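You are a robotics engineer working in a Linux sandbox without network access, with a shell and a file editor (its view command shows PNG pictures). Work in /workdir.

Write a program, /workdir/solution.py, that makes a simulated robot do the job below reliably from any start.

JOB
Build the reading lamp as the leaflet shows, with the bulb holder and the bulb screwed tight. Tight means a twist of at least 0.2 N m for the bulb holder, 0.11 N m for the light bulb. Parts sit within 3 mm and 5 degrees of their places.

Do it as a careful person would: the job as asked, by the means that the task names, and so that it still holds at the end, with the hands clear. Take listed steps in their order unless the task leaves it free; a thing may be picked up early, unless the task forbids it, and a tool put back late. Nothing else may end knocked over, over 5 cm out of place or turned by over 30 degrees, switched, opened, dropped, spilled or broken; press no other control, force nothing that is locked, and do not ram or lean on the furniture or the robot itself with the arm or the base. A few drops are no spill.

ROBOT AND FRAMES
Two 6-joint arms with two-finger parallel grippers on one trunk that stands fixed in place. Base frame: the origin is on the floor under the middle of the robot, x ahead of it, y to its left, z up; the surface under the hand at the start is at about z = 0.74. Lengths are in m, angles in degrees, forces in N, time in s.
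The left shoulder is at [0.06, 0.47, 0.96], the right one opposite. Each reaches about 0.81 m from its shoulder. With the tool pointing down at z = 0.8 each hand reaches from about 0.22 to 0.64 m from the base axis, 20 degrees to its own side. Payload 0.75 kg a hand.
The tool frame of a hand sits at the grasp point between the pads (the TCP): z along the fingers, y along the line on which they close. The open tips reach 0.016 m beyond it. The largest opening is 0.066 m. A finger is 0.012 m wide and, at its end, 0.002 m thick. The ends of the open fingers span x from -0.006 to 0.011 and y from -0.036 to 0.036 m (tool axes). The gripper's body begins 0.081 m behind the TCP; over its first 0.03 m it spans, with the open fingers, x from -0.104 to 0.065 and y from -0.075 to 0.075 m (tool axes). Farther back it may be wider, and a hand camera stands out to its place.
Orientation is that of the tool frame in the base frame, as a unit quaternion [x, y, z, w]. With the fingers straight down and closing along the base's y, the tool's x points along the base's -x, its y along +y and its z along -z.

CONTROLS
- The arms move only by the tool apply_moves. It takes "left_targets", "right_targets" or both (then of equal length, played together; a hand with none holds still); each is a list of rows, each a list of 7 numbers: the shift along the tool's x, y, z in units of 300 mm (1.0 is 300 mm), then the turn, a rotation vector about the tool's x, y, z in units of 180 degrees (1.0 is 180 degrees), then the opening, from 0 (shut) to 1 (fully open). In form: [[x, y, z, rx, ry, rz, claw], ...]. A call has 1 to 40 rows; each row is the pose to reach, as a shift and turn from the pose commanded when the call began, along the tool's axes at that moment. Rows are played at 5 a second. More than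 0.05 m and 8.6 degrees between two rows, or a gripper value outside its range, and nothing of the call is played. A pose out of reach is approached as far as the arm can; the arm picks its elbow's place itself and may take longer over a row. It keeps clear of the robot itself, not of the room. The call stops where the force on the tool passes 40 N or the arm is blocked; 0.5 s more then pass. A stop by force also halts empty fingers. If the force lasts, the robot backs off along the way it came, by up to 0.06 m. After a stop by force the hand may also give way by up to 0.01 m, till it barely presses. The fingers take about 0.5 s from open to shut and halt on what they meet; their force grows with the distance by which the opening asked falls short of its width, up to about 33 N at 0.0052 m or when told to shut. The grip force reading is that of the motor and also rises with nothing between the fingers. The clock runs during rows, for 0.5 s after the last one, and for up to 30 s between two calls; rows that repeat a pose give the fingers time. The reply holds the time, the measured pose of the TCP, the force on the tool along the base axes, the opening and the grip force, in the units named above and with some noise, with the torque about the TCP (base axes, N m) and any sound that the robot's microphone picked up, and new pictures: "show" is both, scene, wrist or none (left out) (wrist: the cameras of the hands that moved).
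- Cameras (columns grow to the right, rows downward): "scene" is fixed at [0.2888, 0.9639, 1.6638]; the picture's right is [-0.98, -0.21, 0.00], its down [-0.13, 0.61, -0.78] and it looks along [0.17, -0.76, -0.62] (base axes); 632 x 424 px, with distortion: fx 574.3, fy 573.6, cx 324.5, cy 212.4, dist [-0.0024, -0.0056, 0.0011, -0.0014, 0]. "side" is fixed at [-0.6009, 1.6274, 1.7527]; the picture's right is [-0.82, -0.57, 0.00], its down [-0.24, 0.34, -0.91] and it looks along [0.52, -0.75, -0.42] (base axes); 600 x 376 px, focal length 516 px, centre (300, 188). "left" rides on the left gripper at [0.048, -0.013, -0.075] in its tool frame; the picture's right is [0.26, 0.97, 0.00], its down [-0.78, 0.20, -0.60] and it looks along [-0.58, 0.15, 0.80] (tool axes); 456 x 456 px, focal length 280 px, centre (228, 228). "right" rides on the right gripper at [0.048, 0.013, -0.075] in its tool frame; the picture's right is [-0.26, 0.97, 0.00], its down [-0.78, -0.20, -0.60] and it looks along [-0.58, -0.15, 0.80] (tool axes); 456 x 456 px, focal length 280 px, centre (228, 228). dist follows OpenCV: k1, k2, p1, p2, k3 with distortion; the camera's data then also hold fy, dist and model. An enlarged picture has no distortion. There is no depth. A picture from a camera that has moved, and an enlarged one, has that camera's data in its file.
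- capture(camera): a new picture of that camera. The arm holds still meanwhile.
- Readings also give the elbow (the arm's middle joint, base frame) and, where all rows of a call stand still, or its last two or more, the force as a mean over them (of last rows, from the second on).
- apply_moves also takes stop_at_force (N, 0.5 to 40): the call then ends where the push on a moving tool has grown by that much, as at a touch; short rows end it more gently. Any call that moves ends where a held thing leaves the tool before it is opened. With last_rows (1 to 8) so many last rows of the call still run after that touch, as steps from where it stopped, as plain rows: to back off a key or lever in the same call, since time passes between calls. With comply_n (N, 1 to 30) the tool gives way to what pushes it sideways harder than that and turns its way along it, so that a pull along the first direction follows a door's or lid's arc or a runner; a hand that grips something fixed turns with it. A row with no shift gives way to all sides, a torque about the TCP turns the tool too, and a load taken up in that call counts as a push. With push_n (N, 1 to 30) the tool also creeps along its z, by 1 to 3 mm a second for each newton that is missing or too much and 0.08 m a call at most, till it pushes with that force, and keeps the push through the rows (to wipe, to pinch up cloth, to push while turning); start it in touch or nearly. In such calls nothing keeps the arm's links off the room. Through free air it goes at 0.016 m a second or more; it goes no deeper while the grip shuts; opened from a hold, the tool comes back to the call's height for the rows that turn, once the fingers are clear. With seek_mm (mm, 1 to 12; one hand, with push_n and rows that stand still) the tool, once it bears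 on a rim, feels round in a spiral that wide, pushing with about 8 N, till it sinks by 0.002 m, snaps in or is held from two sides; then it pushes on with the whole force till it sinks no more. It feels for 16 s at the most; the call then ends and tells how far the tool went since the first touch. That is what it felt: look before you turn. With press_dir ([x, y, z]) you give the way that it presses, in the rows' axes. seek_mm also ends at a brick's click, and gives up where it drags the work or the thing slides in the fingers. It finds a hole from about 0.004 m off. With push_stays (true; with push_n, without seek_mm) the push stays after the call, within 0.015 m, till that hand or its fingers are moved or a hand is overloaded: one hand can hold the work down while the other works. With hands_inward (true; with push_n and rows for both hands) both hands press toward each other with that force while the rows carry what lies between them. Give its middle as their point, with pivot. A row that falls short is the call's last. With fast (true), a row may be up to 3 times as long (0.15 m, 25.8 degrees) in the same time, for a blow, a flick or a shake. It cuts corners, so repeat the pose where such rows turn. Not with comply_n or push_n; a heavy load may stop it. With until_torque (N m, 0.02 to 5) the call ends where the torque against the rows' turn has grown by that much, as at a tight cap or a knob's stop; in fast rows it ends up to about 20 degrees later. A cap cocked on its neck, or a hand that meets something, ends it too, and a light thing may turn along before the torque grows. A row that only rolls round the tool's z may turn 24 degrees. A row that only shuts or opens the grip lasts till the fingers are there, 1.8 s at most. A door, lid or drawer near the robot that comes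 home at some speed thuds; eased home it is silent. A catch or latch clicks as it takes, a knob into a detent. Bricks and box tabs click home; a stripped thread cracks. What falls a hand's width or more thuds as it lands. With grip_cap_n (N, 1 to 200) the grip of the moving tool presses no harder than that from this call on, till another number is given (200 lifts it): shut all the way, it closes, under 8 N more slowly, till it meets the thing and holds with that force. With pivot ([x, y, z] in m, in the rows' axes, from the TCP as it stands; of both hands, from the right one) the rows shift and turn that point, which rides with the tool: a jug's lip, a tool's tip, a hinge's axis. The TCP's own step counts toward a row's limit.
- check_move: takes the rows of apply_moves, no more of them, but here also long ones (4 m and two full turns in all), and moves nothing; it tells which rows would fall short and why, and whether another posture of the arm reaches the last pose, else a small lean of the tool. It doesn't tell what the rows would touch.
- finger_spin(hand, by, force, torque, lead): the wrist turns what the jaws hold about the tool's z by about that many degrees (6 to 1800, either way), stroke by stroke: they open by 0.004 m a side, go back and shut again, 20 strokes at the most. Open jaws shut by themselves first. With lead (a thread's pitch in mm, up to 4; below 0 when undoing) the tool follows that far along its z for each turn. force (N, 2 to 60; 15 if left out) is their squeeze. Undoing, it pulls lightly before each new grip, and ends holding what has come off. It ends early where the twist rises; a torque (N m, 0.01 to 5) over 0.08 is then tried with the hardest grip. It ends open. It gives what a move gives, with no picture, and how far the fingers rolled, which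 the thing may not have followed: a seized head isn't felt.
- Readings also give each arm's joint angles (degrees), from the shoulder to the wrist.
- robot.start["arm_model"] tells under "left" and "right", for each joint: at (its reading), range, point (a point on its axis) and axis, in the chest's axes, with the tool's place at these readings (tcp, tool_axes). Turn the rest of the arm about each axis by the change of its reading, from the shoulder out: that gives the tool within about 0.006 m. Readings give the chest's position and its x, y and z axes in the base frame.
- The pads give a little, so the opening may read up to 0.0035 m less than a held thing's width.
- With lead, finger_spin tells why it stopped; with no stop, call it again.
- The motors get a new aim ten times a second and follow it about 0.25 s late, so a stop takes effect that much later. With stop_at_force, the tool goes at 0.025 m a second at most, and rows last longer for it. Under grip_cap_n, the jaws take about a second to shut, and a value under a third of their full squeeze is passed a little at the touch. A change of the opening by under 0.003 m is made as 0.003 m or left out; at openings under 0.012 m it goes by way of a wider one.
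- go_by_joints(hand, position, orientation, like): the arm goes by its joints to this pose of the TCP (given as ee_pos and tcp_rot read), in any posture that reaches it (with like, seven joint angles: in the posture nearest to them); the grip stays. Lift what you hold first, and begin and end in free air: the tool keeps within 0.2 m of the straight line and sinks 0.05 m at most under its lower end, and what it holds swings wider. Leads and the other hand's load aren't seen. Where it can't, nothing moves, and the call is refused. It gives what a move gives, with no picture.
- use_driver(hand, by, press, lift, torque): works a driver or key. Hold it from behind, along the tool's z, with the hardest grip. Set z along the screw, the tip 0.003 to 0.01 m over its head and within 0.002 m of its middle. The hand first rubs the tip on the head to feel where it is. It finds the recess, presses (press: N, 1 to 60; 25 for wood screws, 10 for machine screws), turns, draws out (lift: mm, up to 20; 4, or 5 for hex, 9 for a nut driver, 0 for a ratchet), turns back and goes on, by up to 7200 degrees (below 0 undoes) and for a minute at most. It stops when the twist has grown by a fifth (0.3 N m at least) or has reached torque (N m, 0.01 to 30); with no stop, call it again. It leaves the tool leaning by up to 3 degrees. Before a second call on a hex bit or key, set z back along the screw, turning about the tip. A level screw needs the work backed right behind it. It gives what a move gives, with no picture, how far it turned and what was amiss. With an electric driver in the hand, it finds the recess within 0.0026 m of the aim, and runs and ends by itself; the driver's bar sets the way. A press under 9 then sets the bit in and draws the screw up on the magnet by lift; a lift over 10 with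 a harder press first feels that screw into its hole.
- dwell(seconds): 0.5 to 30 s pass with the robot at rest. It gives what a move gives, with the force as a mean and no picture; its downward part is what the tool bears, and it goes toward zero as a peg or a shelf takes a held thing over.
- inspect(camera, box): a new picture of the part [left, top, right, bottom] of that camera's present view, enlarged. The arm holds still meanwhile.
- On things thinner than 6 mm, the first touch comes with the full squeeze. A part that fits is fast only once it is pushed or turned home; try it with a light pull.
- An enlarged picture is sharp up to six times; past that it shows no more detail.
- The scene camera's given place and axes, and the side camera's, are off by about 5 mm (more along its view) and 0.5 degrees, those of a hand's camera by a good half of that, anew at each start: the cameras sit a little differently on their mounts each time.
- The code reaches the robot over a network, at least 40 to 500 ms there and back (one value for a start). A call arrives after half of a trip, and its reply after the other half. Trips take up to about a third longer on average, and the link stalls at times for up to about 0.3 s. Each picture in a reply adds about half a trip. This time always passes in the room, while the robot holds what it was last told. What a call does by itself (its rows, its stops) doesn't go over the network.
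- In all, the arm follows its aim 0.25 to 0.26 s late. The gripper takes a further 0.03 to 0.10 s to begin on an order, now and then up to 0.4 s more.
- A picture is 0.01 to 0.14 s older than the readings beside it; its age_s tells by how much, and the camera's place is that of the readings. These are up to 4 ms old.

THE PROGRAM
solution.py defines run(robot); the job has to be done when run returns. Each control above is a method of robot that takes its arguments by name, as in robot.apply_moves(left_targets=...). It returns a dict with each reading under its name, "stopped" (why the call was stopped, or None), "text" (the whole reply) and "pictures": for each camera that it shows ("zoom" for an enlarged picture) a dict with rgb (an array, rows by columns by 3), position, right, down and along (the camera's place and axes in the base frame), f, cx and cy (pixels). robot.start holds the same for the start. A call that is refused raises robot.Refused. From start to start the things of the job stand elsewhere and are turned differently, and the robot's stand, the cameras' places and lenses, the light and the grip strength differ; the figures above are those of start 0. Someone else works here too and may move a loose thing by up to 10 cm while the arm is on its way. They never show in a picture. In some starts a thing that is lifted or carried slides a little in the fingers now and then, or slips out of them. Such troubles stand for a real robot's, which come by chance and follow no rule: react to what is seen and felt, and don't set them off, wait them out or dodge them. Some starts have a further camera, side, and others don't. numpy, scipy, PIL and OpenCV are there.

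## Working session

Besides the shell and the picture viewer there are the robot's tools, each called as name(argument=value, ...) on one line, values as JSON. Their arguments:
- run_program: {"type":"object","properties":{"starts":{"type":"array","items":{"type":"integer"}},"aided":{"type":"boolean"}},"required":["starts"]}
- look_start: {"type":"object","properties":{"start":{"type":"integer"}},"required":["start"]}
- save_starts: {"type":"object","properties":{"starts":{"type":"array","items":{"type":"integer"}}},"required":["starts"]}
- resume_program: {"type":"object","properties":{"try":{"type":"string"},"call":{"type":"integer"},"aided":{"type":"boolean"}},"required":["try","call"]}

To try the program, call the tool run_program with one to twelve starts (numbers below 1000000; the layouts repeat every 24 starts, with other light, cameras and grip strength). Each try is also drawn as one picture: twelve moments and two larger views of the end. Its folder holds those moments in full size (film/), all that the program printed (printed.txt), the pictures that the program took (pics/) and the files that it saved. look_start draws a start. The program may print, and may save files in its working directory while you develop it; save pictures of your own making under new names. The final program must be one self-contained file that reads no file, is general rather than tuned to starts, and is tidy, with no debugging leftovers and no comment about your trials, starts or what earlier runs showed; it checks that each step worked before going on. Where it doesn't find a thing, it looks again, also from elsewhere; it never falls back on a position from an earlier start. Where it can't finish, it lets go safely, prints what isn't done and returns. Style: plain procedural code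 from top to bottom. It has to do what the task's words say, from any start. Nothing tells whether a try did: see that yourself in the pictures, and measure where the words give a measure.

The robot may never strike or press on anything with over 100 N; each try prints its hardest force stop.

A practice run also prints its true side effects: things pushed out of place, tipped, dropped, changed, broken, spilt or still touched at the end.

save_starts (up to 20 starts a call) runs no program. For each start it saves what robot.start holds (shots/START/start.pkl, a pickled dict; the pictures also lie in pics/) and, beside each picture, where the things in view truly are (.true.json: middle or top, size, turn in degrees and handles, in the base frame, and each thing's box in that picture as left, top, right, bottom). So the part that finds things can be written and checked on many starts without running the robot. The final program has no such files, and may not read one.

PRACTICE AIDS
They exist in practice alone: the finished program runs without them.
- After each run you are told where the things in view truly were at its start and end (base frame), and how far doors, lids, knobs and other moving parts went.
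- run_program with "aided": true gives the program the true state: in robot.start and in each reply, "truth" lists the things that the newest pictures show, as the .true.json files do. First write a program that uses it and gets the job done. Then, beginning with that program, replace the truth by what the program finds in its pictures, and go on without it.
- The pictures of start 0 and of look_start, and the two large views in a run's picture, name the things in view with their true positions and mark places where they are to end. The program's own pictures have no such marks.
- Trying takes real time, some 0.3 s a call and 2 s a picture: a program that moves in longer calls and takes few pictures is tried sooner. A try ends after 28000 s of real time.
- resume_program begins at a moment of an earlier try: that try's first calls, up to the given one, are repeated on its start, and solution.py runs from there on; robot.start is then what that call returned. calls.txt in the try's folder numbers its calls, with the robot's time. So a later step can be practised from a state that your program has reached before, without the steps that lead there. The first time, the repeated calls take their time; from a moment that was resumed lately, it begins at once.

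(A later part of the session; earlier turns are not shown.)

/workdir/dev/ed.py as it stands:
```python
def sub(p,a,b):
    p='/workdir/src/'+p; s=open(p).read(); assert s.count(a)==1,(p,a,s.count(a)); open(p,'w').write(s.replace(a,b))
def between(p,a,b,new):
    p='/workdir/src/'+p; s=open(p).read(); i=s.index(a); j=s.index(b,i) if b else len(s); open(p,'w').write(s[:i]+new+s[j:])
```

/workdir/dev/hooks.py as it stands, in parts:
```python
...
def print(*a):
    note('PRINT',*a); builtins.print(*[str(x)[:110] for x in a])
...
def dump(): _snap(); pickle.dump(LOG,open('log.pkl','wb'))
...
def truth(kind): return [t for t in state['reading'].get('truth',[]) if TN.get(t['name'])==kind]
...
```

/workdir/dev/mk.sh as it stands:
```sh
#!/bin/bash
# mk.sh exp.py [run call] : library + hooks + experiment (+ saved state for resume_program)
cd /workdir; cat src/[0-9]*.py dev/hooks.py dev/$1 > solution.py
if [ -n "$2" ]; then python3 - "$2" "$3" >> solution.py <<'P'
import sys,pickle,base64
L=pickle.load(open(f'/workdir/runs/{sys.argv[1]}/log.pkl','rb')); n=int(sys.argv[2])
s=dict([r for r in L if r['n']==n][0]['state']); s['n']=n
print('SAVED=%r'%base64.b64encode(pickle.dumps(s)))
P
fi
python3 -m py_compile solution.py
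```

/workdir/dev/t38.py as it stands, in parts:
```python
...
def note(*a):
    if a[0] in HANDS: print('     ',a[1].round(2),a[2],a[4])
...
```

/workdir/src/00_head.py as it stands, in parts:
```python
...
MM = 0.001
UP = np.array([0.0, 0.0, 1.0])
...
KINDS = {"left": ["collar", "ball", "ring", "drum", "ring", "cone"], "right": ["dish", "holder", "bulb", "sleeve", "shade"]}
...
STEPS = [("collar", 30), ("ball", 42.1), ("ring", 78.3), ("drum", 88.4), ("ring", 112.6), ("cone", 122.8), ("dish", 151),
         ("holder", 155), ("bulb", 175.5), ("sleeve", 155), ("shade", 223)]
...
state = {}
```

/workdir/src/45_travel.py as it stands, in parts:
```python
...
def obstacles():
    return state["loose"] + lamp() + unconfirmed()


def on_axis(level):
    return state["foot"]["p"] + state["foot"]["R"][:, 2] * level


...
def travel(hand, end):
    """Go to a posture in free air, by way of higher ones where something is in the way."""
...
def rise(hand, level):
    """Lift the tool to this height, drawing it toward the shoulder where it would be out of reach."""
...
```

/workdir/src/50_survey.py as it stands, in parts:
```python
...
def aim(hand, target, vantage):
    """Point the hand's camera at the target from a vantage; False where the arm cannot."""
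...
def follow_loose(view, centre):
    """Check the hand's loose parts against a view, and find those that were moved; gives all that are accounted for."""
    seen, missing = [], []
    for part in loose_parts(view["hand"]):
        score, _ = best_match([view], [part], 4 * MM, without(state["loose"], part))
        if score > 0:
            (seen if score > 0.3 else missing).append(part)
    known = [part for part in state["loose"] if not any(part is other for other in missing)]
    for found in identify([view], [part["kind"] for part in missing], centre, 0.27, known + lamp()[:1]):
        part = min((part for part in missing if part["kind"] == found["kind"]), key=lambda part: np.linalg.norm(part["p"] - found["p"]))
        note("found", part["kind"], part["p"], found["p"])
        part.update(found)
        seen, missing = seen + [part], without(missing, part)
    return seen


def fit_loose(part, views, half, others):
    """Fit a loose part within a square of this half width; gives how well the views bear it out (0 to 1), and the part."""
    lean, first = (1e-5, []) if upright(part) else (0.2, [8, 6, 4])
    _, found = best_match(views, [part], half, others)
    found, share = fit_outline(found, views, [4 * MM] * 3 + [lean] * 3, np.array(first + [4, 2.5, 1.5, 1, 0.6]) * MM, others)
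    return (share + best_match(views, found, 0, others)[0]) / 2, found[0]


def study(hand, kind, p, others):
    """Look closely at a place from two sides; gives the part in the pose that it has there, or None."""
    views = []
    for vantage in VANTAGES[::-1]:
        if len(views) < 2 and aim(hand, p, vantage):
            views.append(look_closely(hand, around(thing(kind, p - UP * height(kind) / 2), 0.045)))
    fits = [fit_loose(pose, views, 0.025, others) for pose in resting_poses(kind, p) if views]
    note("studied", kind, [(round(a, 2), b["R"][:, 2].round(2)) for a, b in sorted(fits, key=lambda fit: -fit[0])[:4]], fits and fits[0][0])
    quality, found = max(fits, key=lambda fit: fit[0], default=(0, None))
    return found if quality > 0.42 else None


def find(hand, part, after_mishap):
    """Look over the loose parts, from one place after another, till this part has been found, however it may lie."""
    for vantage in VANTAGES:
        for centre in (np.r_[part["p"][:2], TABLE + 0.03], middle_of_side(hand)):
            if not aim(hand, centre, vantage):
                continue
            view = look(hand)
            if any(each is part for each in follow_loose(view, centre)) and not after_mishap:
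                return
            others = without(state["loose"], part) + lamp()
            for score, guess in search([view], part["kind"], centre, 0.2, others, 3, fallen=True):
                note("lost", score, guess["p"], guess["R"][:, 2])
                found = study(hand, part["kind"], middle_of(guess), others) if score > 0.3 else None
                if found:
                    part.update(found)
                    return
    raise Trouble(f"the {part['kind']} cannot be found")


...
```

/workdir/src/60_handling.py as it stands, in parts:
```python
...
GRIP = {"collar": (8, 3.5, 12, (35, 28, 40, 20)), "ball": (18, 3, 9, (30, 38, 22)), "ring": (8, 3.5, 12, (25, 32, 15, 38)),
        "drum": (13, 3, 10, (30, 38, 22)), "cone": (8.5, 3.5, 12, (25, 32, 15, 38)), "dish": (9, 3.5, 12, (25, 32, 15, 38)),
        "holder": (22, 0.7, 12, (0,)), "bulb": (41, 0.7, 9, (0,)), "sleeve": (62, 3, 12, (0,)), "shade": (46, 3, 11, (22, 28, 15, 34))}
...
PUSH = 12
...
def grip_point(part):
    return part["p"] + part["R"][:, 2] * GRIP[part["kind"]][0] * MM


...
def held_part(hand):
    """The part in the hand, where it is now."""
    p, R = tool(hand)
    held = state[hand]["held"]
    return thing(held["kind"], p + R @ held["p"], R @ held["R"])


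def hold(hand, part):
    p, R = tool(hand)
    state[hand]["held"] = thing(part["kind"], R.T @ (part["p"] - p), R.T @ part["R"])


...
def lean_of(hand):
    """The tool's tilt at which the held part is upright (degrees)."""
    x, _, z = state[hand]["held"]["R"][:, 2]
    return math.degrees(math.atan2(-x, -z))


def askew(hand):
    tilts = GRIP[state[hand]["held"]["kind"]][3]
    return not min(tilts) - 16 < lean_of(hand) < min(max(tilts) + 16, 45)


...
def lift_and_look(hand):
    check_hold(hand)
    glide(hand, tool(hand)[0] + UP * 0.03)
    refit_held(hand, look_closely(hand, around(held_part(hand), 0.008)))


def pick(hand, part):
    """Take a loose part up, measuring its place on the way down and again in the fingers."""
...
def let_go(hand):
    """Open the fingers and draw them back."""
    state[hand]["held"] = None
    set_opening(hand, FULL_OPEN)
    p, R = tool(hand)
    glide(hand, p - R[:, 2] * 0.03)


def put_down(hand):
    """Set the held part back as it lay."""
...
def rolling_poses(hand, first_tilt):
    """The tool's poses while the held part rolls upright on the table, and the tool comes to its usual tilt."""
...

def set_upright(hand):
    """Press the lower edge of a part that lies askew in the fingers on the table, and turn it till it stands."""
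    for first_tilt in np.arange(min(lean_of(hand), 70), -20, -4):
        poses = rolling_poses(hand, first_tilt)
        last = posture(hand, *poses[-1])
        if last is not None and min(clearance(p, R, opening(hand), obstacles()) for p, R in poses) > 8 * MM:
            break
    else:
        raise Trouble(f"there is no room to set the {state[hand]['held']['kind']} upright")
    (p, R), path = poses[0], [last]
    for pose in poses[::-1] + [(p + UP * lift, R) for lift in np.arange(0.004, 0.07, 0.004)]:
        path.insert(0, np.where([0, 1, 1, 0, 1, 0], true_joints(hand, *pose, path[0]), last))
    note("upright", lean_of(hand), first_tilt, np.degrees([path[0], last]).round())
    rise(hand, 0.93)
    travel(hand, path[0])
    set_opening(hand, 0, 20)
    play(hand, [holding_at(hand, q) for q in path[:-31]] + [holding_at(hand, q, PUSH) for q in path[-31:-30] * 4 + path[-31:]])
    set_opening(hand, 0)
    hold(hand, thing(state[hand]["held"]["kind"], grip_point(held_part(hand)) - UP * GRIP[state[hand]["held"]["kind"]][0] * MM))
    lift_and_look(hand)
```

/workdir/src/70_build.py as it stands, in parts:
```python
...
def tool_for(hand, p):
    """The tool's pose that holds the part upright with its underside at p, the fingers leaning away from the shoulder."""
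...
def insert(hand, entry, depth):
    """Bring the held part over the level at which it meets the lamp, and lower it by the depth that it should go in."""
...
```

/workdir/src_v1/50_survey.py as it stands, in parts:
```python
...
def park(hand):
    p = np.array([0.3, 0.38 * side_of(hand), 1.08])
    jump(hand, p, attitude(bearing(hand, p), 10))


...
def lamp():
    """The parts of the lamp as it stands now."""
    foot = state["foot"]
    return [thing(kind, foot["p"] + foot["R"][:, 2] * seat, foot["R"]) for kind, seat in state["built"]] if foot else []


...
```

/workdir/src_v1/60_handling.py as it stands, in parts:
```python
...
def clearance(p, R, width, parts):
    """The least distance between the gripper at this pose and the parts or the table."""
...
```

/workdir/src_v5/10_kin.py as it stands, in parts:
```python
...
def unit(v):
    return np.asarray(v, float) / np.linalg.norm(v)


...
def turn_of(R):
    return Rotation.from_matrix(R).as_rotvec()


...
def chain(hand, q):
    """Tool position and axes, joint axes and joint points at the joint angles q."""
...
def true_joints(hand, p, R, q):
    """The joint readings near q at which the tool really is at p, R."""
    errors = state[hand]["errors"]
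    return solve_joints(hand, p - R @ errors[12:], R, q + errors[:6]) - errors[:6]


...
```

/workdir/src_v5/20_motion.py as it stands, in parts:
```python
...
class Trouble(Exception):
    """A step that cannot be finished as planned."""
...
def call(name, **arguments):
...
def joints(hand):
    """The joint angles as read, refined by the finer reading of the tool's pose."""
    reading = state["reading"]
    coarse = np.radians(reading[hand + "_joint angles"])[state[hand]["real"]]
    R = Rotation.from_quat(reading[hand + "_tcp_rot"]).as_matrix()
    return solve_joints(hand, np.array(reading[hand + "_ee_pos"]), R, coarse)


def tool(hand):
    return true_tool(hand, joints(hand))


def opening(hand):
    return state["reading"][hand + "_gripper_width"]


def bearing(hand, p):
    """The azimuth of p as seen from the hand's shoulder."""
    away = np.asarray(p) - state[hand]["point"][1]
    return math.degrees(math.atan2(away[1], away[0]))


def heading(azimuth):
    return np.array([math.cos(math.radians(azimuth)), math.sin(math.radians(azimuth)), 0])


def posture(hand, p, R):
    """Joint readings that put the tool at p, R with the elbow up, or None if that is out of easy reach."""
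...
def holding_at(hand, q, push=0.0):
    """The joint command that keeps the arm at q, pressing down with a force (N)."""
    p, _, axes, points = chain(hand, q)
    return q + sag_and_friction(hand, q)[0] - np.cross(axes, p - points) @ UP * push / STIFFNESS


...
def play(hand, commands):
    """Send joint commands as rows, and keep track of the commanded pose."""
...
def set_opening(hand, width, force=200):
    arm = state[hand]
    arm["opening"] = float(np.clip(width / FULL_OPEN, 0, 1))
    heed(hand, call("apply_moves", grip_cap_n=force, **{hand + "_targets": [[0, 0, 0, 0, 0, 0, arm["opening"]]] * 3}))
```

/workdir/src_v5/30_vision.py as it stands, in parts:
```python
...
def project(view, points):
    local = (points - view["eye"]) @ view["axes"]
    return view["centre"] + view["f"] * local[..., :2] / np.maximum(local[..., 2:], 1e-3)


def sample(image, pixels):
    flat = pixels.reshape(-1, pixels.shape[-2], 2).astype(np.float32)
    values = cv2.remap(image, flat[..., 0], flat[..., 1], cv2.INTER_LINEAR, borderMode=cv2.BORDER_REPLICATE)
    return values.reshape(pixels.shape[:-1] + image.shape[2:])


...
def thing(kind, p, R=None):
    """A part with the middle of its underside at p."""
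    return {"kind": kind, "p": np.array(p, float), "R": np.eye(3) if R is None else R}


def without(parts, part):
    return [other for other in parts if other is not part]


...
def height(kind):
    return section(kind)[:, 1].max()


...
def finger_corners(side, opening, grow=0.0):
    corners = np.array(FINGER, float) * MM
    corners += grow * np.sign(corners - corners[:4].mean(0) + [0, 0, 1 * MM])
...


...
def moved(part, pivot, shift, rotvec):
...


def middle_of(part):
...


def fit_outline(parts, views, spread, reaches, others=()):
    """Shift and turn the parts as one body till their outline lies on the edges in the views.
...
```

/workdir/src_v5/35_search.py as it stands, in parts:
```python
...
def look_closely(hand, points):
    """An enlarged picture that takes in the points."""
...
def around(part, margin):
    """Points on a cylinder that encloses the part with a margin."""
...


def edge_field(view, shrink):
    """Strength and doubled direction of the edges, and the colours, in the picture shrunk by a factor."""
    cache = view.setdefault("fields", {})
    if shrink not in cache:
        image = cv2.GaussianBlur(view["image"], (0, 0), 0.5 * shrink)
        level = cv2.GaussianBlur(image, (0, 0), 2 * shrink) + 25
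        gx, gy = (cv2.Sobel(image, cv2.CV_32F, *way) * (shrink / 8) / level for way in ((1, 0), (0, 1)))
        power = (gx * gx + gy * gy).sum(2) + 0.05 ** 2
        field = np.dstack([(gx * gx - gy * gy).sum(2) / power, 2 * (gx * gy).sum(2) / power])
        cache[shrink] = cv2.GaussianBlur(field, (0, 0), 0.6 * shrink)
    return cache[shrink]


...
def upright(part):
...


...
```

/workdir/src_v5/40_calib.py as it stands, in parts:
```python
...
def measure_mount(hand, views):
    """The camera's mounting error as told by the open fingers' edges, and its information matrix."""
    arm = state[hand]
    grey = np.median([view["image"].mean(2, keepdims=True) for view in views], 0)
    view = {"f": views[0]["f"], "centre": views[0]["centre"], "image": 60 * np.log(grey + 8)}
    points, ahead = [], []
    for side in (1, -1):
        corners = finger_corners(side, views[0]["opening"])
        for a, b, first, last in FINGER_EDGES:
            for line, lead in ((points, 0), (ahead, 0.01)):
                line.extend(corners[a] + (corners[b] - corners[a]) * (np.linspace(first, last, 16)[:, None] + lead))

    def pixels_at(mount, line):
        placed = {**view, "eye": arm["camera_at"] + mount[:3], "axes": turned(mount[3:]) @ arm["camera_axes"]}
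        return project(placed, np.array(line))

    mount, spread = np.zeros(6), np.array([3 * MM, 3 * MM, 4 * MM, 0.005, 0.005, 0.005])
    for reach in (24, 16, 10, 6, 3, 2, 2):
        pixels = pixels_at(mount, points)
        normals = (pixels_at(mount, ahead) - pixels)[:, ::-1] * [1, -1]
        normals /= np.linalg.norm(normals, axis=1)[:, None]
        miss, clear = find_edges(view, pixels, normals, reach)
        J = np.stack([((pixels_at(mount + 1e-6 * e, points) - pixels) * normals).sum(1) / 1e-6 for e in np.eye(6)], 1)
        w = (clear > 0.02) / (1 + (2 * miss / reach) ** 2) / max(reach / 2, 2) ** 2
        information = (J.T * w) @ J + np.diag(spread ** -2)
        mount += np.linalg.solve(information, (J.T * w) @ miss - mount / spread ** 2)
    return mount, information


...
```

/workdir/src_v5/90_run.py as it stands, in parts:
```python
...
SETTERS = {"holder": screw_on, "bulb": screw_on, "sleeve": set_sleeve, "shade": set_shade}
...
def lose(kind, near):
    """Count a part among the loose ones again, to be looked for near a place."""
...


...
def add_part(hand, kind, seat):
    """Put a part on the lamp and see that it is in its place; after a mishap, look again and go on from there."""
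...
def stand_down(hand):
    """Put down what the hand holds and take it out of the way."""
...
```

View /workdir/dev/a.png

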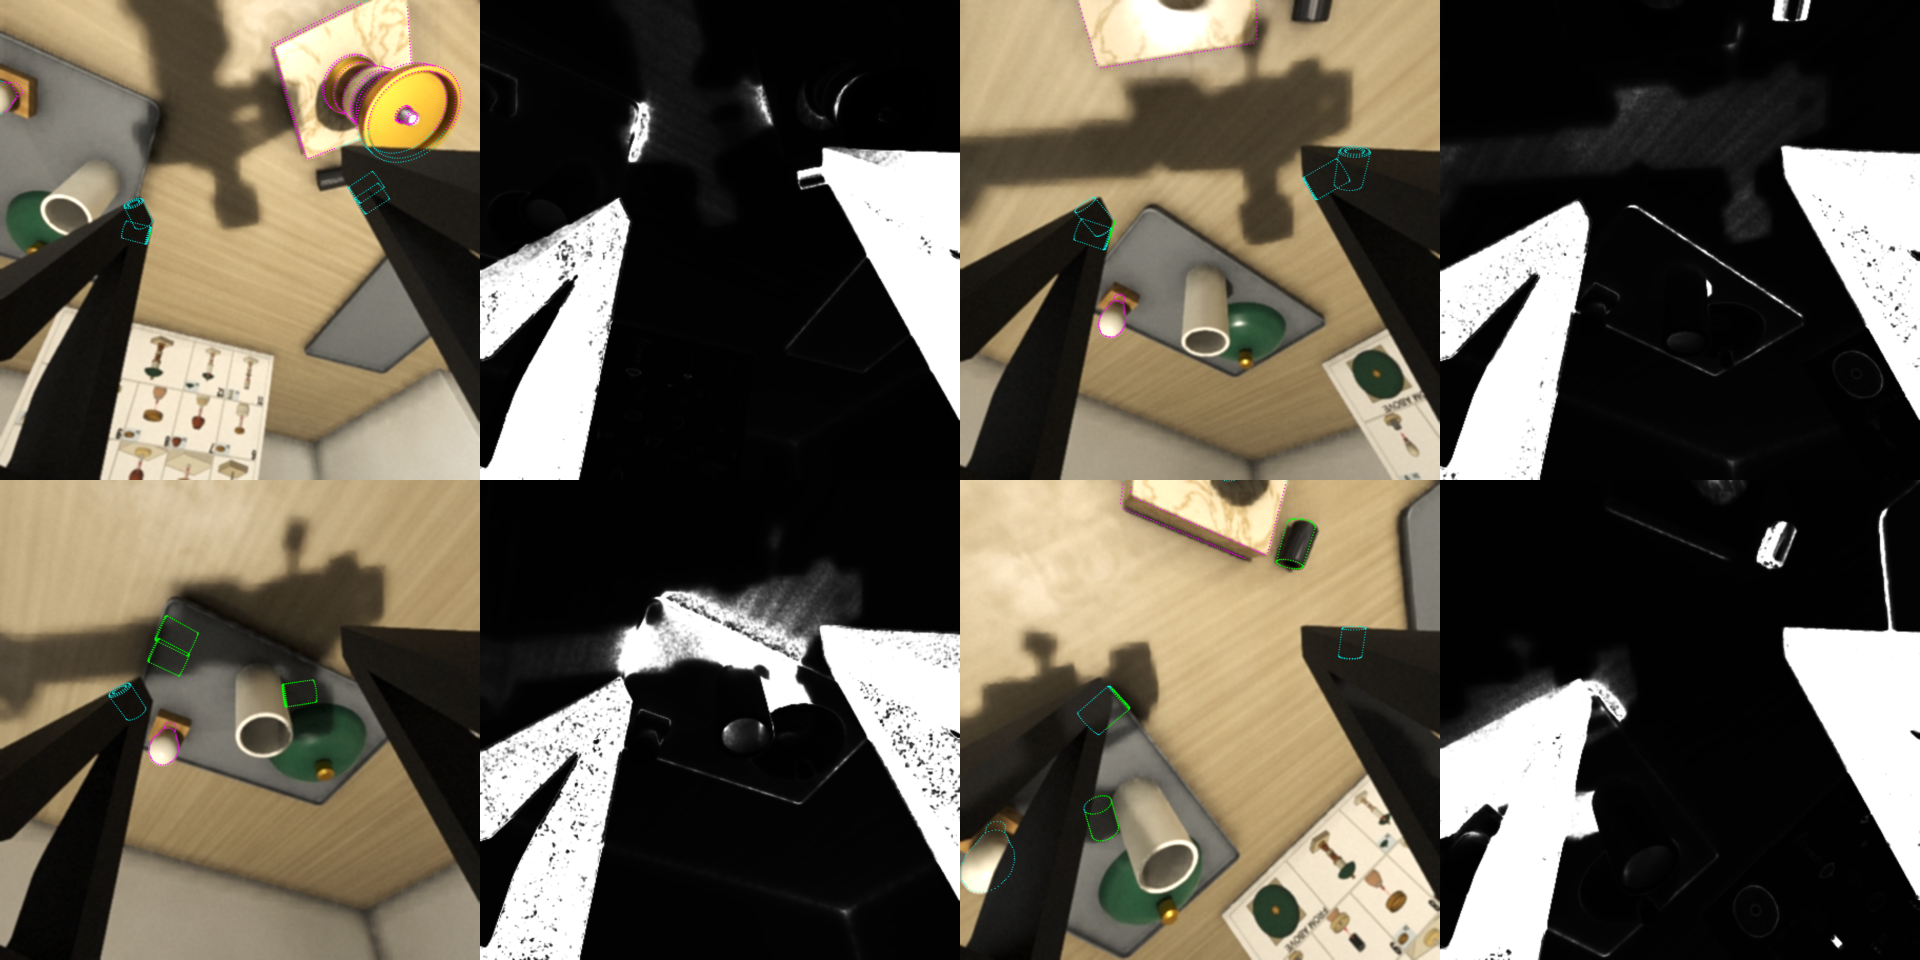

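```bash
cd /workdir; cp -r src src_v6; cat > /tmp/ed3.py <<'E'
import sys; sys.path.insert(0,'/workdir/dev')
from ed import *
sub('35_search.py','''    """Strength and doubled direction of the edges, and the colours, in the picture shrunk by a factor."""''',
'''    """Strength and doubled direction of the edges, other than the fingers', in the picture shrunk by a factor."""''')
sub('35_search.py','''        cache[shrink] = cv2.GaussianBlur(field''','''        for side in (1, -1):
            corners = view["tool"][0] + finger_corners(side, view["opening"], 1.2 * MM) @ view["tool"][1].T
            cv2.fillConvexPoly(field, cv2.convexHull(project(view, corners).astype(np.int32)), 0)
        cache[shrink] = cv2.GaussianBlur(field''')
sub('50_survey.py','''        note("found", part["kind"], part["p"], found["p"])
        part.update(found)
        seen, missing = seen + [part], without(missing, part)
''','''        note("found", part["kind"], part["p"], found["p"], fit_loose(found, [view], 4 * MM, known)[0])
        if fit_loose(found, [view], 4 * MM, known)[0] > 0.42:
            part.update(found)
            seen, missing = seen + [part], without(missing, part)
''')
sub('50_survey.py','''def study(hand''','''def right_way_round(hand, holder):
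    """Look at the ends of a lying holder, and turn it about if its dark, wide socket is where its narrow bore should be."""
    axis, middle, evidence = holder["R"][:, 2], middle_of(holder), 0.0
    for sign in (1, -1):
        swing = math.degrees(math.atan2(-sign * axis[1], -sign * axis[0])) - bearing(hand, middle)
        if any(aim(hand, middle, (swing, tilt, 0, 0.24)) for tilt in (30, 15, 0)):
            view = look_closely(hand, around(holder, 0.012))
            (seen,), share = fit_outline([holder], [view], [3 * MM] * 3 + [0.02] * 3, np.array([3, 2, 1, 0.6]) * MM, lamp())
            across = np.array([-6, 6, -10, 10])[:, None] * MM * unit(np.cross(axis, UP))
            end = middle_of(seen) + sign * axis * height("holder") / 2
            inner, outer = sample(view["image"], project(view, end + across)).reshape(2, -1).mean(1) + 3
            evidence += sign * share * np.clip(math.log(outer / inner) - 0.3, -0.3, 0.3)
            note("end", sign, share, inner, outer, evidence)
    return holder if evidence > 0 else moved(holder, middle, np.zeros(3), UP * np.pi)


def study(hand''')
sub('50_survey.py','''    return found if quality > 0.42 else None


def find(''','''    if quality < 0.42:
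        return None
    return right_way_round(hand, found) if kind == "holder" and not upright(found) else found


def find(''')
between('60_handling.py','def set_upright',None,'''def set_upright(hand):
    """Bring the lower edge of a part that lies askew in the fingers to the table, and let it stand; turn a bulb, which cannot."""
    kind = state[hand]["held"]["kind"]
    for first_tilt in sorted(range(-20, 80, 3), key=lambda tilt: abs(tilt - lean_of(hand))):
        poses = rolling_poses(hand, first_tilt)
        first, last = posture(hand, *poses[0]), posture(hand, *poses[-1])
        if first is not None and last is not None and min(clearance(p, R, opening(hand), obstacles()) for p, R in poses) > 8 * MM:
            break
    else:
        raise Trouble(f"there is no room to set the {kind} upright")
    (p, R), path = poses[0], [last]
    for pose in poses[::-1] + [(p + UP * lift, R) for lift in np.arange(0.004, 0.07, 0.004)]:
        path.insert(0, np.where([0, 1, 1, 0, 1, 0], true_joints(hand, *pose, path[0]), last))
    note("upright", lean_of(hand), first_tilt, np.degrees([path[0], last]).round())
    rise(hand, 0.93)
    park(hand)
    travel(hand, path[0])
    part = thing(kind, poses[-1][0] + poses[-1][1] @ grip_point(state[hand]["held"]) - UP * GRIP[kind][0] * MM)
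    if kind == "bulb":
        set_opening(hand, 0, 20)
        play(hand, [holding_at(hand, q) for q in path[:-31]] + [holding_at(hand, q, PUSH) for q in path[-31:-30] * 4 + path[-31:]])
        set_opening(hand, 0)
        hold(hand, part)
        lift_and_look(hand)
    else:
        play(hand, [holding_at(hand, q) for q in path[:-31]] + [holding_at(hand, path[-31], PUSH / 3)] * 3)
        state["loose"].append(part)
        let_go(hand)
        rise(hand, 0.93)
        pick(hand, part)
''')
E
python3 /tmp/ed3.py; cd dev; python3 t55.py; sed -n '/^def rolling_poses/,/^def set_upright/p' ../src/60_handling.py
```

```text
bulb 0.195905532951417
[(array([ 0.2976, -0.1516,  0.75  ]), 0.3483140064106617)]
    0.38 [ 0.619  -0.2159  0.757 ] [-0.17  0.98  0.  ] 0.69
    0.28 [ 0.569  -0.2231  0.757 ] [-0.17  0.98  0.  ] 0.65
    0.25 [ 0.3797 -0.0356  0.757 ] [-0.77  0.64  0.  ] 0.65
    0.18 [ 0.4386 -0.2266  0.757 ] [-0.17 -0.98  0.  ] 0.21
bulb 0.42484904706755083
[(array([ 0.3869, -0.0731,  0.75  ]), 0.320994980773045)]
    0.39 [ 0.3851 -0.3302  0.757 ] [0.94 0.34 0.  ] 0.67
    0.14 [ 0.5619 -0.2695  0.757 ] [-0.77 -0.64  0.  ] 0.41
    0.12 [ 0.3869 -0.0338  0.757 ] [-0.77 -0.64  0.  ] 0.41
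    0.11 [ 0.6172 -0.132   0.763 ] [0. 0. 1.] 0.08
bulb 0.5024762217634767
[(array([ 0.4583, -0.1802,  0.75  ]), 0.2478878037714421)]
    0.48 [ 0.569  -0.2749  0.757 ] [-0.77 -0.64  0.  ] 0.52
    0.35 [ 0.4261 -0.307   0.757 ] [-1.  0.  0.] 0.3
    0.29 [ 0.4244 -0.282   0.757 ] [-1.  0.  0.] 0.32
    0.27 [ 0.5529 -0.2499  0.757 ] [-0.17  0.98  0.  ] 0.3
bulb 0.0
[(array([ 0.3511, -0.2838,  0.75  ]), 0.2787764873972379)]
    0.4 [ 0.5136 -0.3266  0.757 ] [ 0.94 -0.34  0.  ] 0.4
    0.39 [ 0.3797 -0.0374  0.757 ] [-0.77  0.64  0.  ] 0.47
    0.31 [ 0.4208 -0.2659  0.757 ] [-0.17  0.98  0.  ] 0.38
    0.17 [ 0.4279 -0.232   0.757 ] [-0.17  0.98  0.  ] 0.25
def rolling_poses(hand, first_tilt):
    """The tool's poses while the held part rolls upright on the table, and the tool comes to its usual tilt."""
    held, place = state[hand]["held"], RIGHTING_PLACE[hand]
    azimuth, (level, _, _, tilts) = bearing(hand, place), GRIP[held["kind"]]
    leans = np.radians(np.linspace(lean_of(hand) - first_tilt, 0, 30))
    r, z = section(held["kind"]).T
    heights = np.array([((level * MM - z) * math.cos(lean) + r * abs(math.sin(lean))).max() for lean in leans])
    travels = np.cumsum(heights * np.gradient(leans))
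    attitudes = [attitude(azimuth, tilt) for tilt in np.linspace(first_tilt, tilts[0], len(leans))]
    return [(place + heading(azimuth) * ahead + UP * high - R @ grip_point(held), R) for ahead, high, R in zip(travels, heights, attitudes)]


def set_upright(hand):
```

```bash
cd /workdir; python3 - <<'E'
import sys; sys.path.insert(0,'/workdir/dev')
from ed import *
sub('50_survey.py','others) if score > 0.3 else None','others) if score > 0.25 else None')
E
cat > dev/e32.py <<'E'
# recovery practice: let go of each part on purpose on its way to the lamp, and see whether the program gets it back upright
ORDER=globals().get('ORDER') or ['holder','sleeve','dish','bulb','shade','cone','drum','ring','collar','ball']
class Done(Exception): pass
NOW={}
def steps_left(): return [s for s in STEPS if s[0]==NOW.get('kind','collar')][:1]
def unconfirmed(): return []
def brief(kind):
    out=[]
    for cam in ('scene','left','right'):
        call('capture',camera=cam)
        out=[(t['centre'],t['tilt']) for t in truth(kind)]
        if out: break
    return out
def setter(hand,seat):
    kind=NOW['kind']
    if not NOW.get('dropped'):
        NOW['dropped']=True; NOW['home']=state[hand]['taken_at']
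        az=bearing(hand,state['foot']['p'])
        p,R=tool_for(hand,on_axis(0.21)-heading(az)*0.03)
        rise(hand,tool(hand)[0][2]+0.87-held_part(hand)['p'][2])
        a=joints(hand); b=posture(hand,p,R); n=14; k=int(RNG.integers(1,9))
        p0,R0=state[hand]['command']; poses=[chain(hand,holding_at(hand,a+(b-a)*i/n))[:2] for i in range(1,k+4)]
        rows=[np.r_[R0.T@(p-p0)/.3,turn_of(R0.T@R)/np.pi,float(i>=k)].tolist() for i,(p,R) in enumerate(poses)]
        call('apply_moves',**{hand+'_targets':rows}); state[hand]['command']=poses[-1]; state[hand]['opening']=1.0
        r=call('dwell',seconds=3); print('DROP',kind,k,brief(kind))
        lose(kind,tool(hand)[0]); state[hand]['held']=None
        raise Trouble('dropped for practice')
    if askew(hand): raise Trouble('askew')
    state[hand]['taken_at']=NOW['home']; put_down(hand); print('BACK',kind,brief(kind),state['reading']['t']); raise Done()
thread_on=setter
for k in SETTERS: SETTERS[k]=setter
def build():
    global RNG
    RNG=np.random.default_rng(int(state['foot']['p'][0]*1e6))
    park('left')
    for kind in ORDER:
        hand='left' if kind in KINDS['left'] else 'right'
        NOW.clear(); NOW['kind']=kind; note('=====',kind)
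        try: add_part(hand,kind,0.03)
        except Done: pass
        except Trouble as e:
            print('FAILED',kind,e,brief(kind)); stand_down(hand)
        park(hand); dump()
_find=find
def find(hand,part,after):
    NOW['finds']=NOW.get('finds',0)+1
    if NOW.get('lost') or NOW['finds']>5:
        state['loose']=without(state['loose'],part); print('LOST',part['kind'],brief(part['kind'])); raise Done()
    try: _find(hand,part,after)
    except Trouble as e:
        NOW['lost']='cannot be found' in str(e); raise
E
cat dev/job.py >> dev/e32.py; dev/mk.sh e32.py
```

```text
(no output)
```

run_program(starts=[100,106,109,114], aided=true)

```text
start 100: the program ran to its end; ended at 1867 s after 1061 calls; force stops 0; side effects: lamp drum was dropped, not set down; lamp dish was dropped, not set down; lamp sleeve was dropped, not set down; lamp collar was dropped, not set down; lamp shade was dropped, not set down; picture: runs/044_start100/film.png
truly, at the start (base frame, m): lamp foot middle [0.565, -0.093, 0.823], turned -104.0 degrees; brass collar middle [0.569, 0.21, 0.752], turned -5.0 degrees; cherry ball middle [0.676, 0.291, 0.764], turned -5.0 degrees; brass ring middle [0.469, 0.218, 0.751], turned -5.0 degrees; marble drum middle [0.668, 0.202, 0.758], turned -5.0 degrees; brass ring middle [0.576, 0.3, 0.751], turned -5.0 degrees; cherry cone middle [0.476, 0.308, 0.76], turned -5.0 degrees; brass dish middle [0.451, -0.34, 0.753], turned 9.0 degrees; opal sleeve middle [0.53, -0.328, 0.794], turned 9.0 degrees; lamp shade middle [0.65, -0.359, 0.775], turned 9.0 degrees; bulb holder middle [0.541, -0.427, 0.763], turned 9.0 degrees; light bulb middle [0.477, -0.437, 0.779], turned 9.0 degrees; grey bead tray middle [0.572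, 0.255, 0.747], turned -95.0 degrees
truly, at the end (base frame, m): lamp foot middle [0.284, -0.083, 0.823], turned -80.0 degrees; brass collar middle [0.516, 0.138, 0.754], turned -9.0 degrees; cherry ball middle [0.674, 0.292, 0.764], turned -82.0 degrees; brass ring middle [0.424, 0.088, 0.745], turned -24.0 degrees; marble drum middle [0.625, 0.218, 0.759], turned -2.0 degrees; brass ring middle [0.47, 0.215, 0.751], turned -18.0 degrees; cherry cone middle [0.475, 0.309, 0.76], turned 24.0 degrees; brass dish middle [0.426, -0.282, 0.757], turned 15.0 degrees; opal sleeve middle [0.226, -0.211, 0.765], turned 156.0 degrees; lamp shade middle [0.649, -0.359, 0.775], turned 7.0 degrees; bulb holder middle [0.538, -0.428, 0.763], turned 11.0 degrees; light bulb middle [0.464, -0.44, 0.778], turned -90.0 degrees; grey shade tray middle [0.573, -0.371, 0.752], turned -81.0 degrees
DROP holder 8 [([0.445, -0.181, 0.753], 90)]
Looking again, as dropped for practice.
BACK holder [([0.538, -0.428, 0.763], 180)] 371.5
DROP sleeve 5 [([0.226, -0.211, 0.765], 90)]
Looking again, as dropped for practice.
Looking again, as the right arm fell short.
Looking again, as the right arm fell short.
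Looking again, as the right arm fell short.
Looking again, as the right arm fell short.
LOST sleeve [([0.226, -0.211, 0.765], 90)]
DROP dish 3 [([0.426, -0.282, 0.757], 22)]
Looking again, as dropped for practice.
Looking again, as the dish cannot be found.
LOST dish [([0.426, -0.282, 0.757], 22)]
DROP bulb 6 [([0.377, -0.166, 0.753], 80)]
Looking again, as dropped for practice.
BACK bulb [([0.464, -0.44, 0.778], 89)] 1170.3
DROP shade 8 [([0.452, -0.151, 0.769], 0)]
Looking again, as dropped for practice.
BACK shade [([0.649, -0.359, 0.775], 0)] 1262.4
DROP cone 2 [([0.473, 0.257, 0.76], 0)]
Looking again, as dropped for practice.
BACK cone [([0.475, 0.309, 0.76], 0)] 1369.8
Looking again, as the drum is no longer where it was seen.
DROP drum 1 [([0.618, 0.201, 0.759], 0)]
Looking again, as dropped for practice.
BACK drum [([0.625, 0.218, 0.759], 0)] 1506.0
DROP ring 6 [([0.424, 0.088, 0.745], 0), ([0.576, 0.3, 0.751], 0)]
Looking again, as dropped for practice.
BACK ring [([0.424, 0.088, 0.745], 0), ([0.47, 0.215, 0.751], 0)] 1595.1
DROP collar 3 [([0.516, 0.138, 0.754], 18)]
Looking again, as dropped for practice.
Looking again, as the collar is no longer where it was seen.
Looking again, as the collar is no longer where it was seen.
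Looking again, as the collar is no longer where it was seen.
Looking again, as the collar is no longer where it was seen.
LOST collar [([0.516, 0.138, 0.754], 18)]
DROP ball 3 [([0.621, 0.175, 0.768], 128)]
Looking again, as dropped for practice.
Looking again, as the robot refused a move (it found no way there; nothing moved).
BACK ball [([0.674, 0.292, 0.764], 180)] 1863.4
The lamp is built.

start 106: the program ran to its end; ended at 1570 s after 841 calls; force stops 0; side effects: lamp dish was dropped, not set down; lamp shade was dropped, not set down; lamp sleeve was dropped, not set down; lamp drum was dropped, not set down; picture: runs/044_start106/film.png
truly, at the start (base frame, m): lamp foot middle [0.558, -0.023, 0.823], turned -117.0 degrees; brass collar middle [0.578, 0.181, 0.752], turned -6.0 degrees; cherry ball middle [0.686, 0.26, 0.764], turned -6.0 degrees; brass ring middle [0.478, 0.191, 0.751], turned -6.0 degrees; marble drum middle [0.677, 0.171, 0.758], turned -6.0 degrees; brass ring middle [0.587, 0.27, 0.751], turned -6.0 degrees; cherry cone middle [0.487, 0.28, 0.76], turned -6.0 degrees; brass dish middle [0.451, -0.344, 0.753], turned 8.0 degrees; opal sleeve middle [0.531, -0.332, 0.794], turned 8.0 degrees; lamp shade middle [0.649, -0.366, 0.775], turned 8.0 degrees; bulb holder middle [0.539, -0.432, 0.763], turned 8.0 degrees; light bulb middle [0.475, -0.441, 0.779], turned 8.0 degrees; grey bead tray middle [0.582, 0.225, 0.747], turned -96.0 degrees
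truly, at the end (base frame, m): 
was seen.
LOST holder [([0.522, -0.372, 0.763], 0)]
DROP sleeve 6 [([0.426, -0.274, 0.774], 78)]
Looking again, as dropped for practice.
BACK sleeve [([0.531, -0.332, 0.794], 180)] 612.6
DROP dish 5 [([0.374, -0.287, 0.747], 180)]
Looking again, as dropped for practice.
BACK dish [([0.449, -0.344, 0.753], 180)] 707.5
DROP bulb 1 [([0.475, -0.424, 0.794], 0)]
Looking again, as dropped for practice.
BACK bulb [([0.476, -0.439, 0.779], 0)] 818.8
DROP shade 5 [([0.492, -0.193, 0.769], 0)]
Looking again, as dropped for practice.
BACK shade [([0.65, -0.367, 0.775], 0)] 912.2
DROP cone 1 [([0.486, 0.253, 0.76], 0)]
Looking again, as dropped for practice.
BACK cone [([0.486, 0.28, 0.76], 0)] 1017.4
DROP drum 8 [([0.475, -0.01, 0.753], 0)]
Looking again, as dropped for practice.
Looking again, as the left hand cannot reach [0.685 0.177 0.88 ].
Looking again, as the left hand cannot reach [0.685 0.177 0.88 ].
Looking again, as the left hand cannot reach [0.685 0.177 0.88 ].
Looking again, as the left hand cannot reach [0.685 0.177 0.88 ].
Looking again, as the left hand cannot reach [0.685 0.177 0.88 ].
Looking again, as the left hand cannot reach [0.685 0.177 0.88 ].
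Looking again, as the left hand cannot reach [0.685 0.177 0.88 ].
Looking again, as the left hand cannot reach [0.685 0.177 0.88 ].
Looking again, as the left hand cannot reach [0.685 0.177 0.88 ].
FAILED drum the drum could not be put in its place [([0.294, 0.381, 1.067], 12)]
The left hand stays where it is, as the left hand cannot reach [0.685 0.177 0.88 ].
DROP ring 5 []
Looking again, as dropped for practice.
Looking again, as the left hand cannot reach [0.684 0.178 0.877].
Looking again, as the left hand cannot reach [0.684 0.178 0.877].
Looking again, as the left hand cannot reach [0.684 0.178 0.877].
Looking again, as the left hand cannot reach [0.684 0.178 0.877].
Looking again, as the left hand cannot reach [0.684 0.178 0.877].
Looking again, as the left hand cannot reach [0.684 0.178 0.877].
Looking again, as the left hand cannot reach [0.684 0.178 0.877].
Looking again, as the left hand cannot reach [0.684 0.178 0.877].
Looking again, as the left hand cannot reach [0.684 0.178 0.877].
FAILED ring the ring could not be put in its place []
The left hand stays where it is, as the left hand cannot reach [0.684 0.178 0.877].
DROP collar 1 []
Looking again, as dropped for practice.
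BACK collar [] 1429.0
DROP ball 6 []
Looking again, as dropped for practice.
BACK ball [] 1565.8
The lamp is built.

start 109: the program ran to its end; ended at 2784 s after 1463 calls; force stops 2, the hardest at 40 N; side effects: lamp sleeve was dropped, not set down; lamp dish was dropped, not set down; lamp collar was dropped, not set down; picture: runs/044_start109/film.png
truly, at the start (base frame, m): lamp foot middle [0.543, -0.025, 0.823], turned -114.0 degrees; brass collar middle [0.559, 0.17, 0.752], turned -6.0 degrees; cherry ball middle [0.667, 0.249, 0.764], turned -6.0 degrees; brass ring middle [0.459, 0.18, 0.751], turned -6.0 degrees; marble drum middle [0.658, 0.16, 0.758], turned -6.0 degrees; brass ring middle [0.568, 0.259, 0.751], turned -6.0 degrees; cherry cone middle [0.468, 0.269, 0.76], turned -6.0 degrees; brass dish middle [0.466, -0.35, 0.753], turned 1.0 degrees; opal sleeve middle [0.546, -0.349, 0.794], turned 1.0 degrees; lamp shade middle [0.659, -0.398, 0.775], turned 1.0 degrees; bulb holder middle [0.542, -0.449, 0.763], turned 1.0 degrees; light bulb middle [0.477, -0.45, 0.779], turned 1.0 degrees; grey bead tray middle [0.563, 0.215, 0.747], turned -96.0 degrees
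truly, at the end (base frame, m): lamp foot middle [0.298, -0.094, 0.823], turned -99.0 degrees; brass collar middle [0.558, 0.171, 0.752], turned -4.0 degrees; cherry ball middle [0.666, 0.25, 0.764], turned -7.0 degrees; brass ring middle [0.42, 0.079, 0.745], turned -18.0 degrees; marble drum middle [0.597, 0.096, 0.761], turned -13.0 degrees; brass ring middle [0.457, 0.177, 0.751], turned -19.0 degrees; cherry cone middle [0.468, 0.27, 0.76], turned 34.0 degrees; brass dish middle [0.467, -0.349, 0.753], turned 1.0 degrees; opal sleeve middle [0.543, -0.353, 0.794], turned -73.0 degrees; lamp shade middle [0.469, -0.22, 0.766], turned -38.0 degrees; bulb holder middle [0.613, -0.258, 0.753], turned -8.0 degrees; light bulb middle [0.477, -0.449, 0.779], turned 112.0 degrees; divider middle [0.385, 0.543, 0.784], turned -90.0 degrees; divider middle [0.385, 0.591, 0.784], turned -90.0 degrees; spindle middle [0.495, 0.54, 0.796], turned 0.0 degrees; spindle middle [0.495, 0.59, 0.796], turned 0.0 degrees
DROP holder 8 [([0.466, -0.206, 0.753], 90)]
Looking again, as dropped for practice.
Looking again, as the holder is no longer where it was seen.
Looking again, as the holder is no longer where it was seen.
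Looking again, as the holder is no longer where it was seen.
Looking again, as the holder is no longer where it was seen.
LOST holder [([0.466, -0.206, 0.753], 90)]
DROP sleeve 3 [([0.325, -0.2, 0.765], 90)]
Looking again, as dropped for practice.
Looking again, as the sleeve cannot be reached.
BACK sleeve [([0.545, -0.35, 0.794], 180)] 572.0
DROP dish 1 [([0.462, -0.338, 0.753], 0)]
Looking again, as dropped for practice.
BACK dish [([0.467, -0.349, 0.753], 0)] 666.2
DROP bulb 3 [([0.465, -0.398, 0.763], 99)]
Looking again, as dropped for practice.
BACK bulb [([0.477, -0.45, 0.779], 0)] 792.1
DROP shade 2 [([0.469, -0.22, 0.766], 140)]
Looking again, as dropped for practice.
Looking again, as the shade cannot be found.
LOST shade [([0.469, -0.22, 0.766], 140)]
DROP cone 2 [([0.467, 0.219, 0.76], 0)]
Looking again, as dropped for practice.
BACK cone [([0.468, 0.27, 0.76], 0)] 996.3
DROP drum 3 [([0.597, 0.096, 0.761], 28)]
Looking again, as dropped for practice.
Looking again, as the left arm stopped (left hand): the force on the tool passed its limit at 40 N (the readin
Looking again, as the left arm stopped (left hand): the force on the tool passed its limit at 40 N (the readin
Looking again, as the left arm stopped (left hand): the arm was blocked (hand on something outside); the comma
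Looking again, as the left arm stopped (left hand): the arm was blocked; the commanded pose is now the measure
LOST drum [([0.597, 0.096, 0.761], 28)]
DROP ring 5 [([0.42, 0.079, 0.745], 0), ([0.568, 0.259, 0.751], 0)]
Looking again, as dropped for practice.
BACK ring [([0.42, 0.079, 0.745], 0), ([0.457, 0.177, 0.751], 0)] 2576.6
DROP collar 8 [([0.42, 0.013, 0.746], 0)]
Looking again, as dropped for practice.
BACK collar [([0.558, 0.171, 0.752], 0)] 2665.4
DROP ball 1 [([0.649, 0.223, 0.764], 0)]
Looking again, as dropped for practice.
BACK ball [([0.666, 0.25, 0.764], 0)] 2780.3
The lamp is built.

start 114: the program ran to its end; ended at 1759 s after 1005 calls; force stops 0; side effects: lamp shade was dropped, not set down; lamp sleeve was dropped, not set down; lamp drum was dropped, not set down; lamp collar was dropped, not set down; picture: runs/044_start114/film.png
truly, at the start (base frame, m): lamp foot middle [0.548, -0.047, 0.823], turned -119.0 degrees; brass collar middle [0.572, 0.21, 0.752], turned -5.0 degrees; cherry ball middle [0.679, 0.291, 0.764], turned -5.0 degrees; brass ring middle [0.472, 0.218, 0.751], turned -5.0 degrees; marble drum middle [0.671, 0.201, 0.758], turned -5.0 degrees; brass ring middle [0.579, 0.299, 0.751], turned -5.0 degrees; cherry cone middle [0.479, 0.307, 0.76], turned -5.0 degrees; brass dish middle [0.462, -0.297, 0.753], turned -4.0 degrees; opal sleeve middle [0.542, -0.302, 0.794], turned -4.0 degrees; lamp shade middle [0.652, -0.359, 0.775], turned -4.0 degrees; bulb holder middle [0.531, -0.401, 0.763], turned -4.0 degrees; light bulb middle [0.466, -0.397, 0.779], turned -4.0 degrees; grey bead tray middle [0.575, 0.254, 0.747], turned -95.0 degrees; grey shade tray middle [0.574, -0.354, 0.752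], turned -94.0 degrees
truly, at the end (base frame, m): lamp foot middle [0.29, -0.086, 0.823], turned -101.0 degrees; brass collar middle [0.573, 0.207, 0.752], turned -6.0 degrees; cherry ball middle [0.681, 0.293, 0.764], turned 145.0 degrees; brass ring middle [0.472, 0.22, 0.751], turned -5.0 degrees; marble drum middle [0.398, 0.183, 0.76], turned 151.0 degrees; brass ring middle [0.672, 0.202, 0.751], turned -11.0 degrees; cherry cone middle [0.479, 0.31, 0.76], turned -32.0 degrees; brass dish middle [0.398, -0.215, 0.747], turned 15.0 degrees; opal sleeve middle [0.3, -0.403, 0.788], turned -8.0 degrees; lamp shade middle [0.564, -0.219, 0.778], turned 12.0 degrees; bulb holder middle [0.53, -0.402, 0.763], turned -30.0 degrees; light bulb middle [0.465, -0.397, 0.779], turned -10.0 degrees; spindle middle [0.495, 0.54, 0.796], turned 0.0 degrees; grey shade tray middle [0.573, -0.353, 0.752], turned -93.0 degrees; spindle holder middle [0.495, 0.615, 0.751], turned -90.0 degrees; grey bead tray middle [0.576, 0.256, 0.747], turned -95.0 degrees
gain, as the sleeve stood in the way of the holder.
BACK holder [([0.531, -0.403, 0.763], 0)] 436.4
DROP sleeve 6 [([0.328, -0.285, 0.788], 0)]
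Looking again, as dropped for practice.
BACK sleeve [([0.3, -0.403, 0.788], 0)] 545.3
DROP dish 4 [([0.414, -0.235, 0.756], 21)]
Looking again, as dropped for practice.
Looking again, as the dish is no longer where it was seen.
Looking again, as the dish is no longer where it was seen.
Looking again, as the dish is no longer where it was seen.
Looking again, as the dish is not in the fingers.
LOST dish [([0.398, -0.215, 0.747], 0)]
DROP bulb 7 [([0.382, -0.218, 0.774], 1)]
Looking again, as dropped for practice.
BACK bulb [([0.465, -0.397, 0.779], 0)] 807.7
DROP shade 4 [([0.564, -0.219, 0.778], 9)]
Looking again, as dropped for practice.
Looking again, as the shade is no longer where it was seen.
Looking again, as the shade is no longer where it was seen.
Looking again, as the shade is no longer where it was seen.
Looking again, as the shade is no longer where it was seen.
LOST shade [([0.564, -0.219, 0.778], 9)]
DROP cone 7 [([0.427, 0.107, 0.754], 0)]
Looking again, as dropped for practice.
BACK cone [([0.479, 0.308, 0.76], 0)] 1247.1
DROP drum 8 [([0.435, 0.058, 0.753], 0)]
Looking again, as dropped for practice.
Looking again, as the left hand cannot reach [0.669 0.2   0.88 ].
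Looking again, as the left hand cannot reach [0.669 0.2   0.88 ].
Looking again, as the left hand cannot reach [0.669 0.2   0.88 ].
Looking again, as the left hand cannot reach [0.669 0.2   0.88 ].
Looking again, as the left hand cannot reach [0.669 0.2   0.88 ].
Looking again, as the left hand cannot reach [0.669 0.2   0.88 ].
Looking again, as the left hand cannot reach [0.669 0.2   0.88 ].
Looking again, as the left hand cannot reach [0.669 0.2   0.88 ].
Looking again, as the left hand cannot reach [0.669 0.2   0.88 ].
FAILED drum the drum could not be put in its place [([0.299, 0.379, 1.068], 12)]
The left hand stays where it is, as the left hand cannot reach [0.669 0.2   0.88 ].
DROP ring 6 [([0.472, 0.218, 0.751], 0), ([0.579, 0.299, 0.751], 0)]
Looking again, as dropped for practice.
BACK ring [([0.472, 0.218, 0.751], 0), ([0.672, 0.201, 0.751], 0)] 1486.9
DROP collar 1 [([0.552, 0.182, 0.756], 10)]
Looking again, as dropped for practice.
BACK collar [([0.573, 0.207, 0.752], 0)] 1579.2
DROP ball 1 [([0.615, 0.245, 0.768], 78)]
Looking again, as dropped for practice.
BACK ball [([0.681, 0.293, 0.764], 0)] 1755.6
The lamp is built.
```

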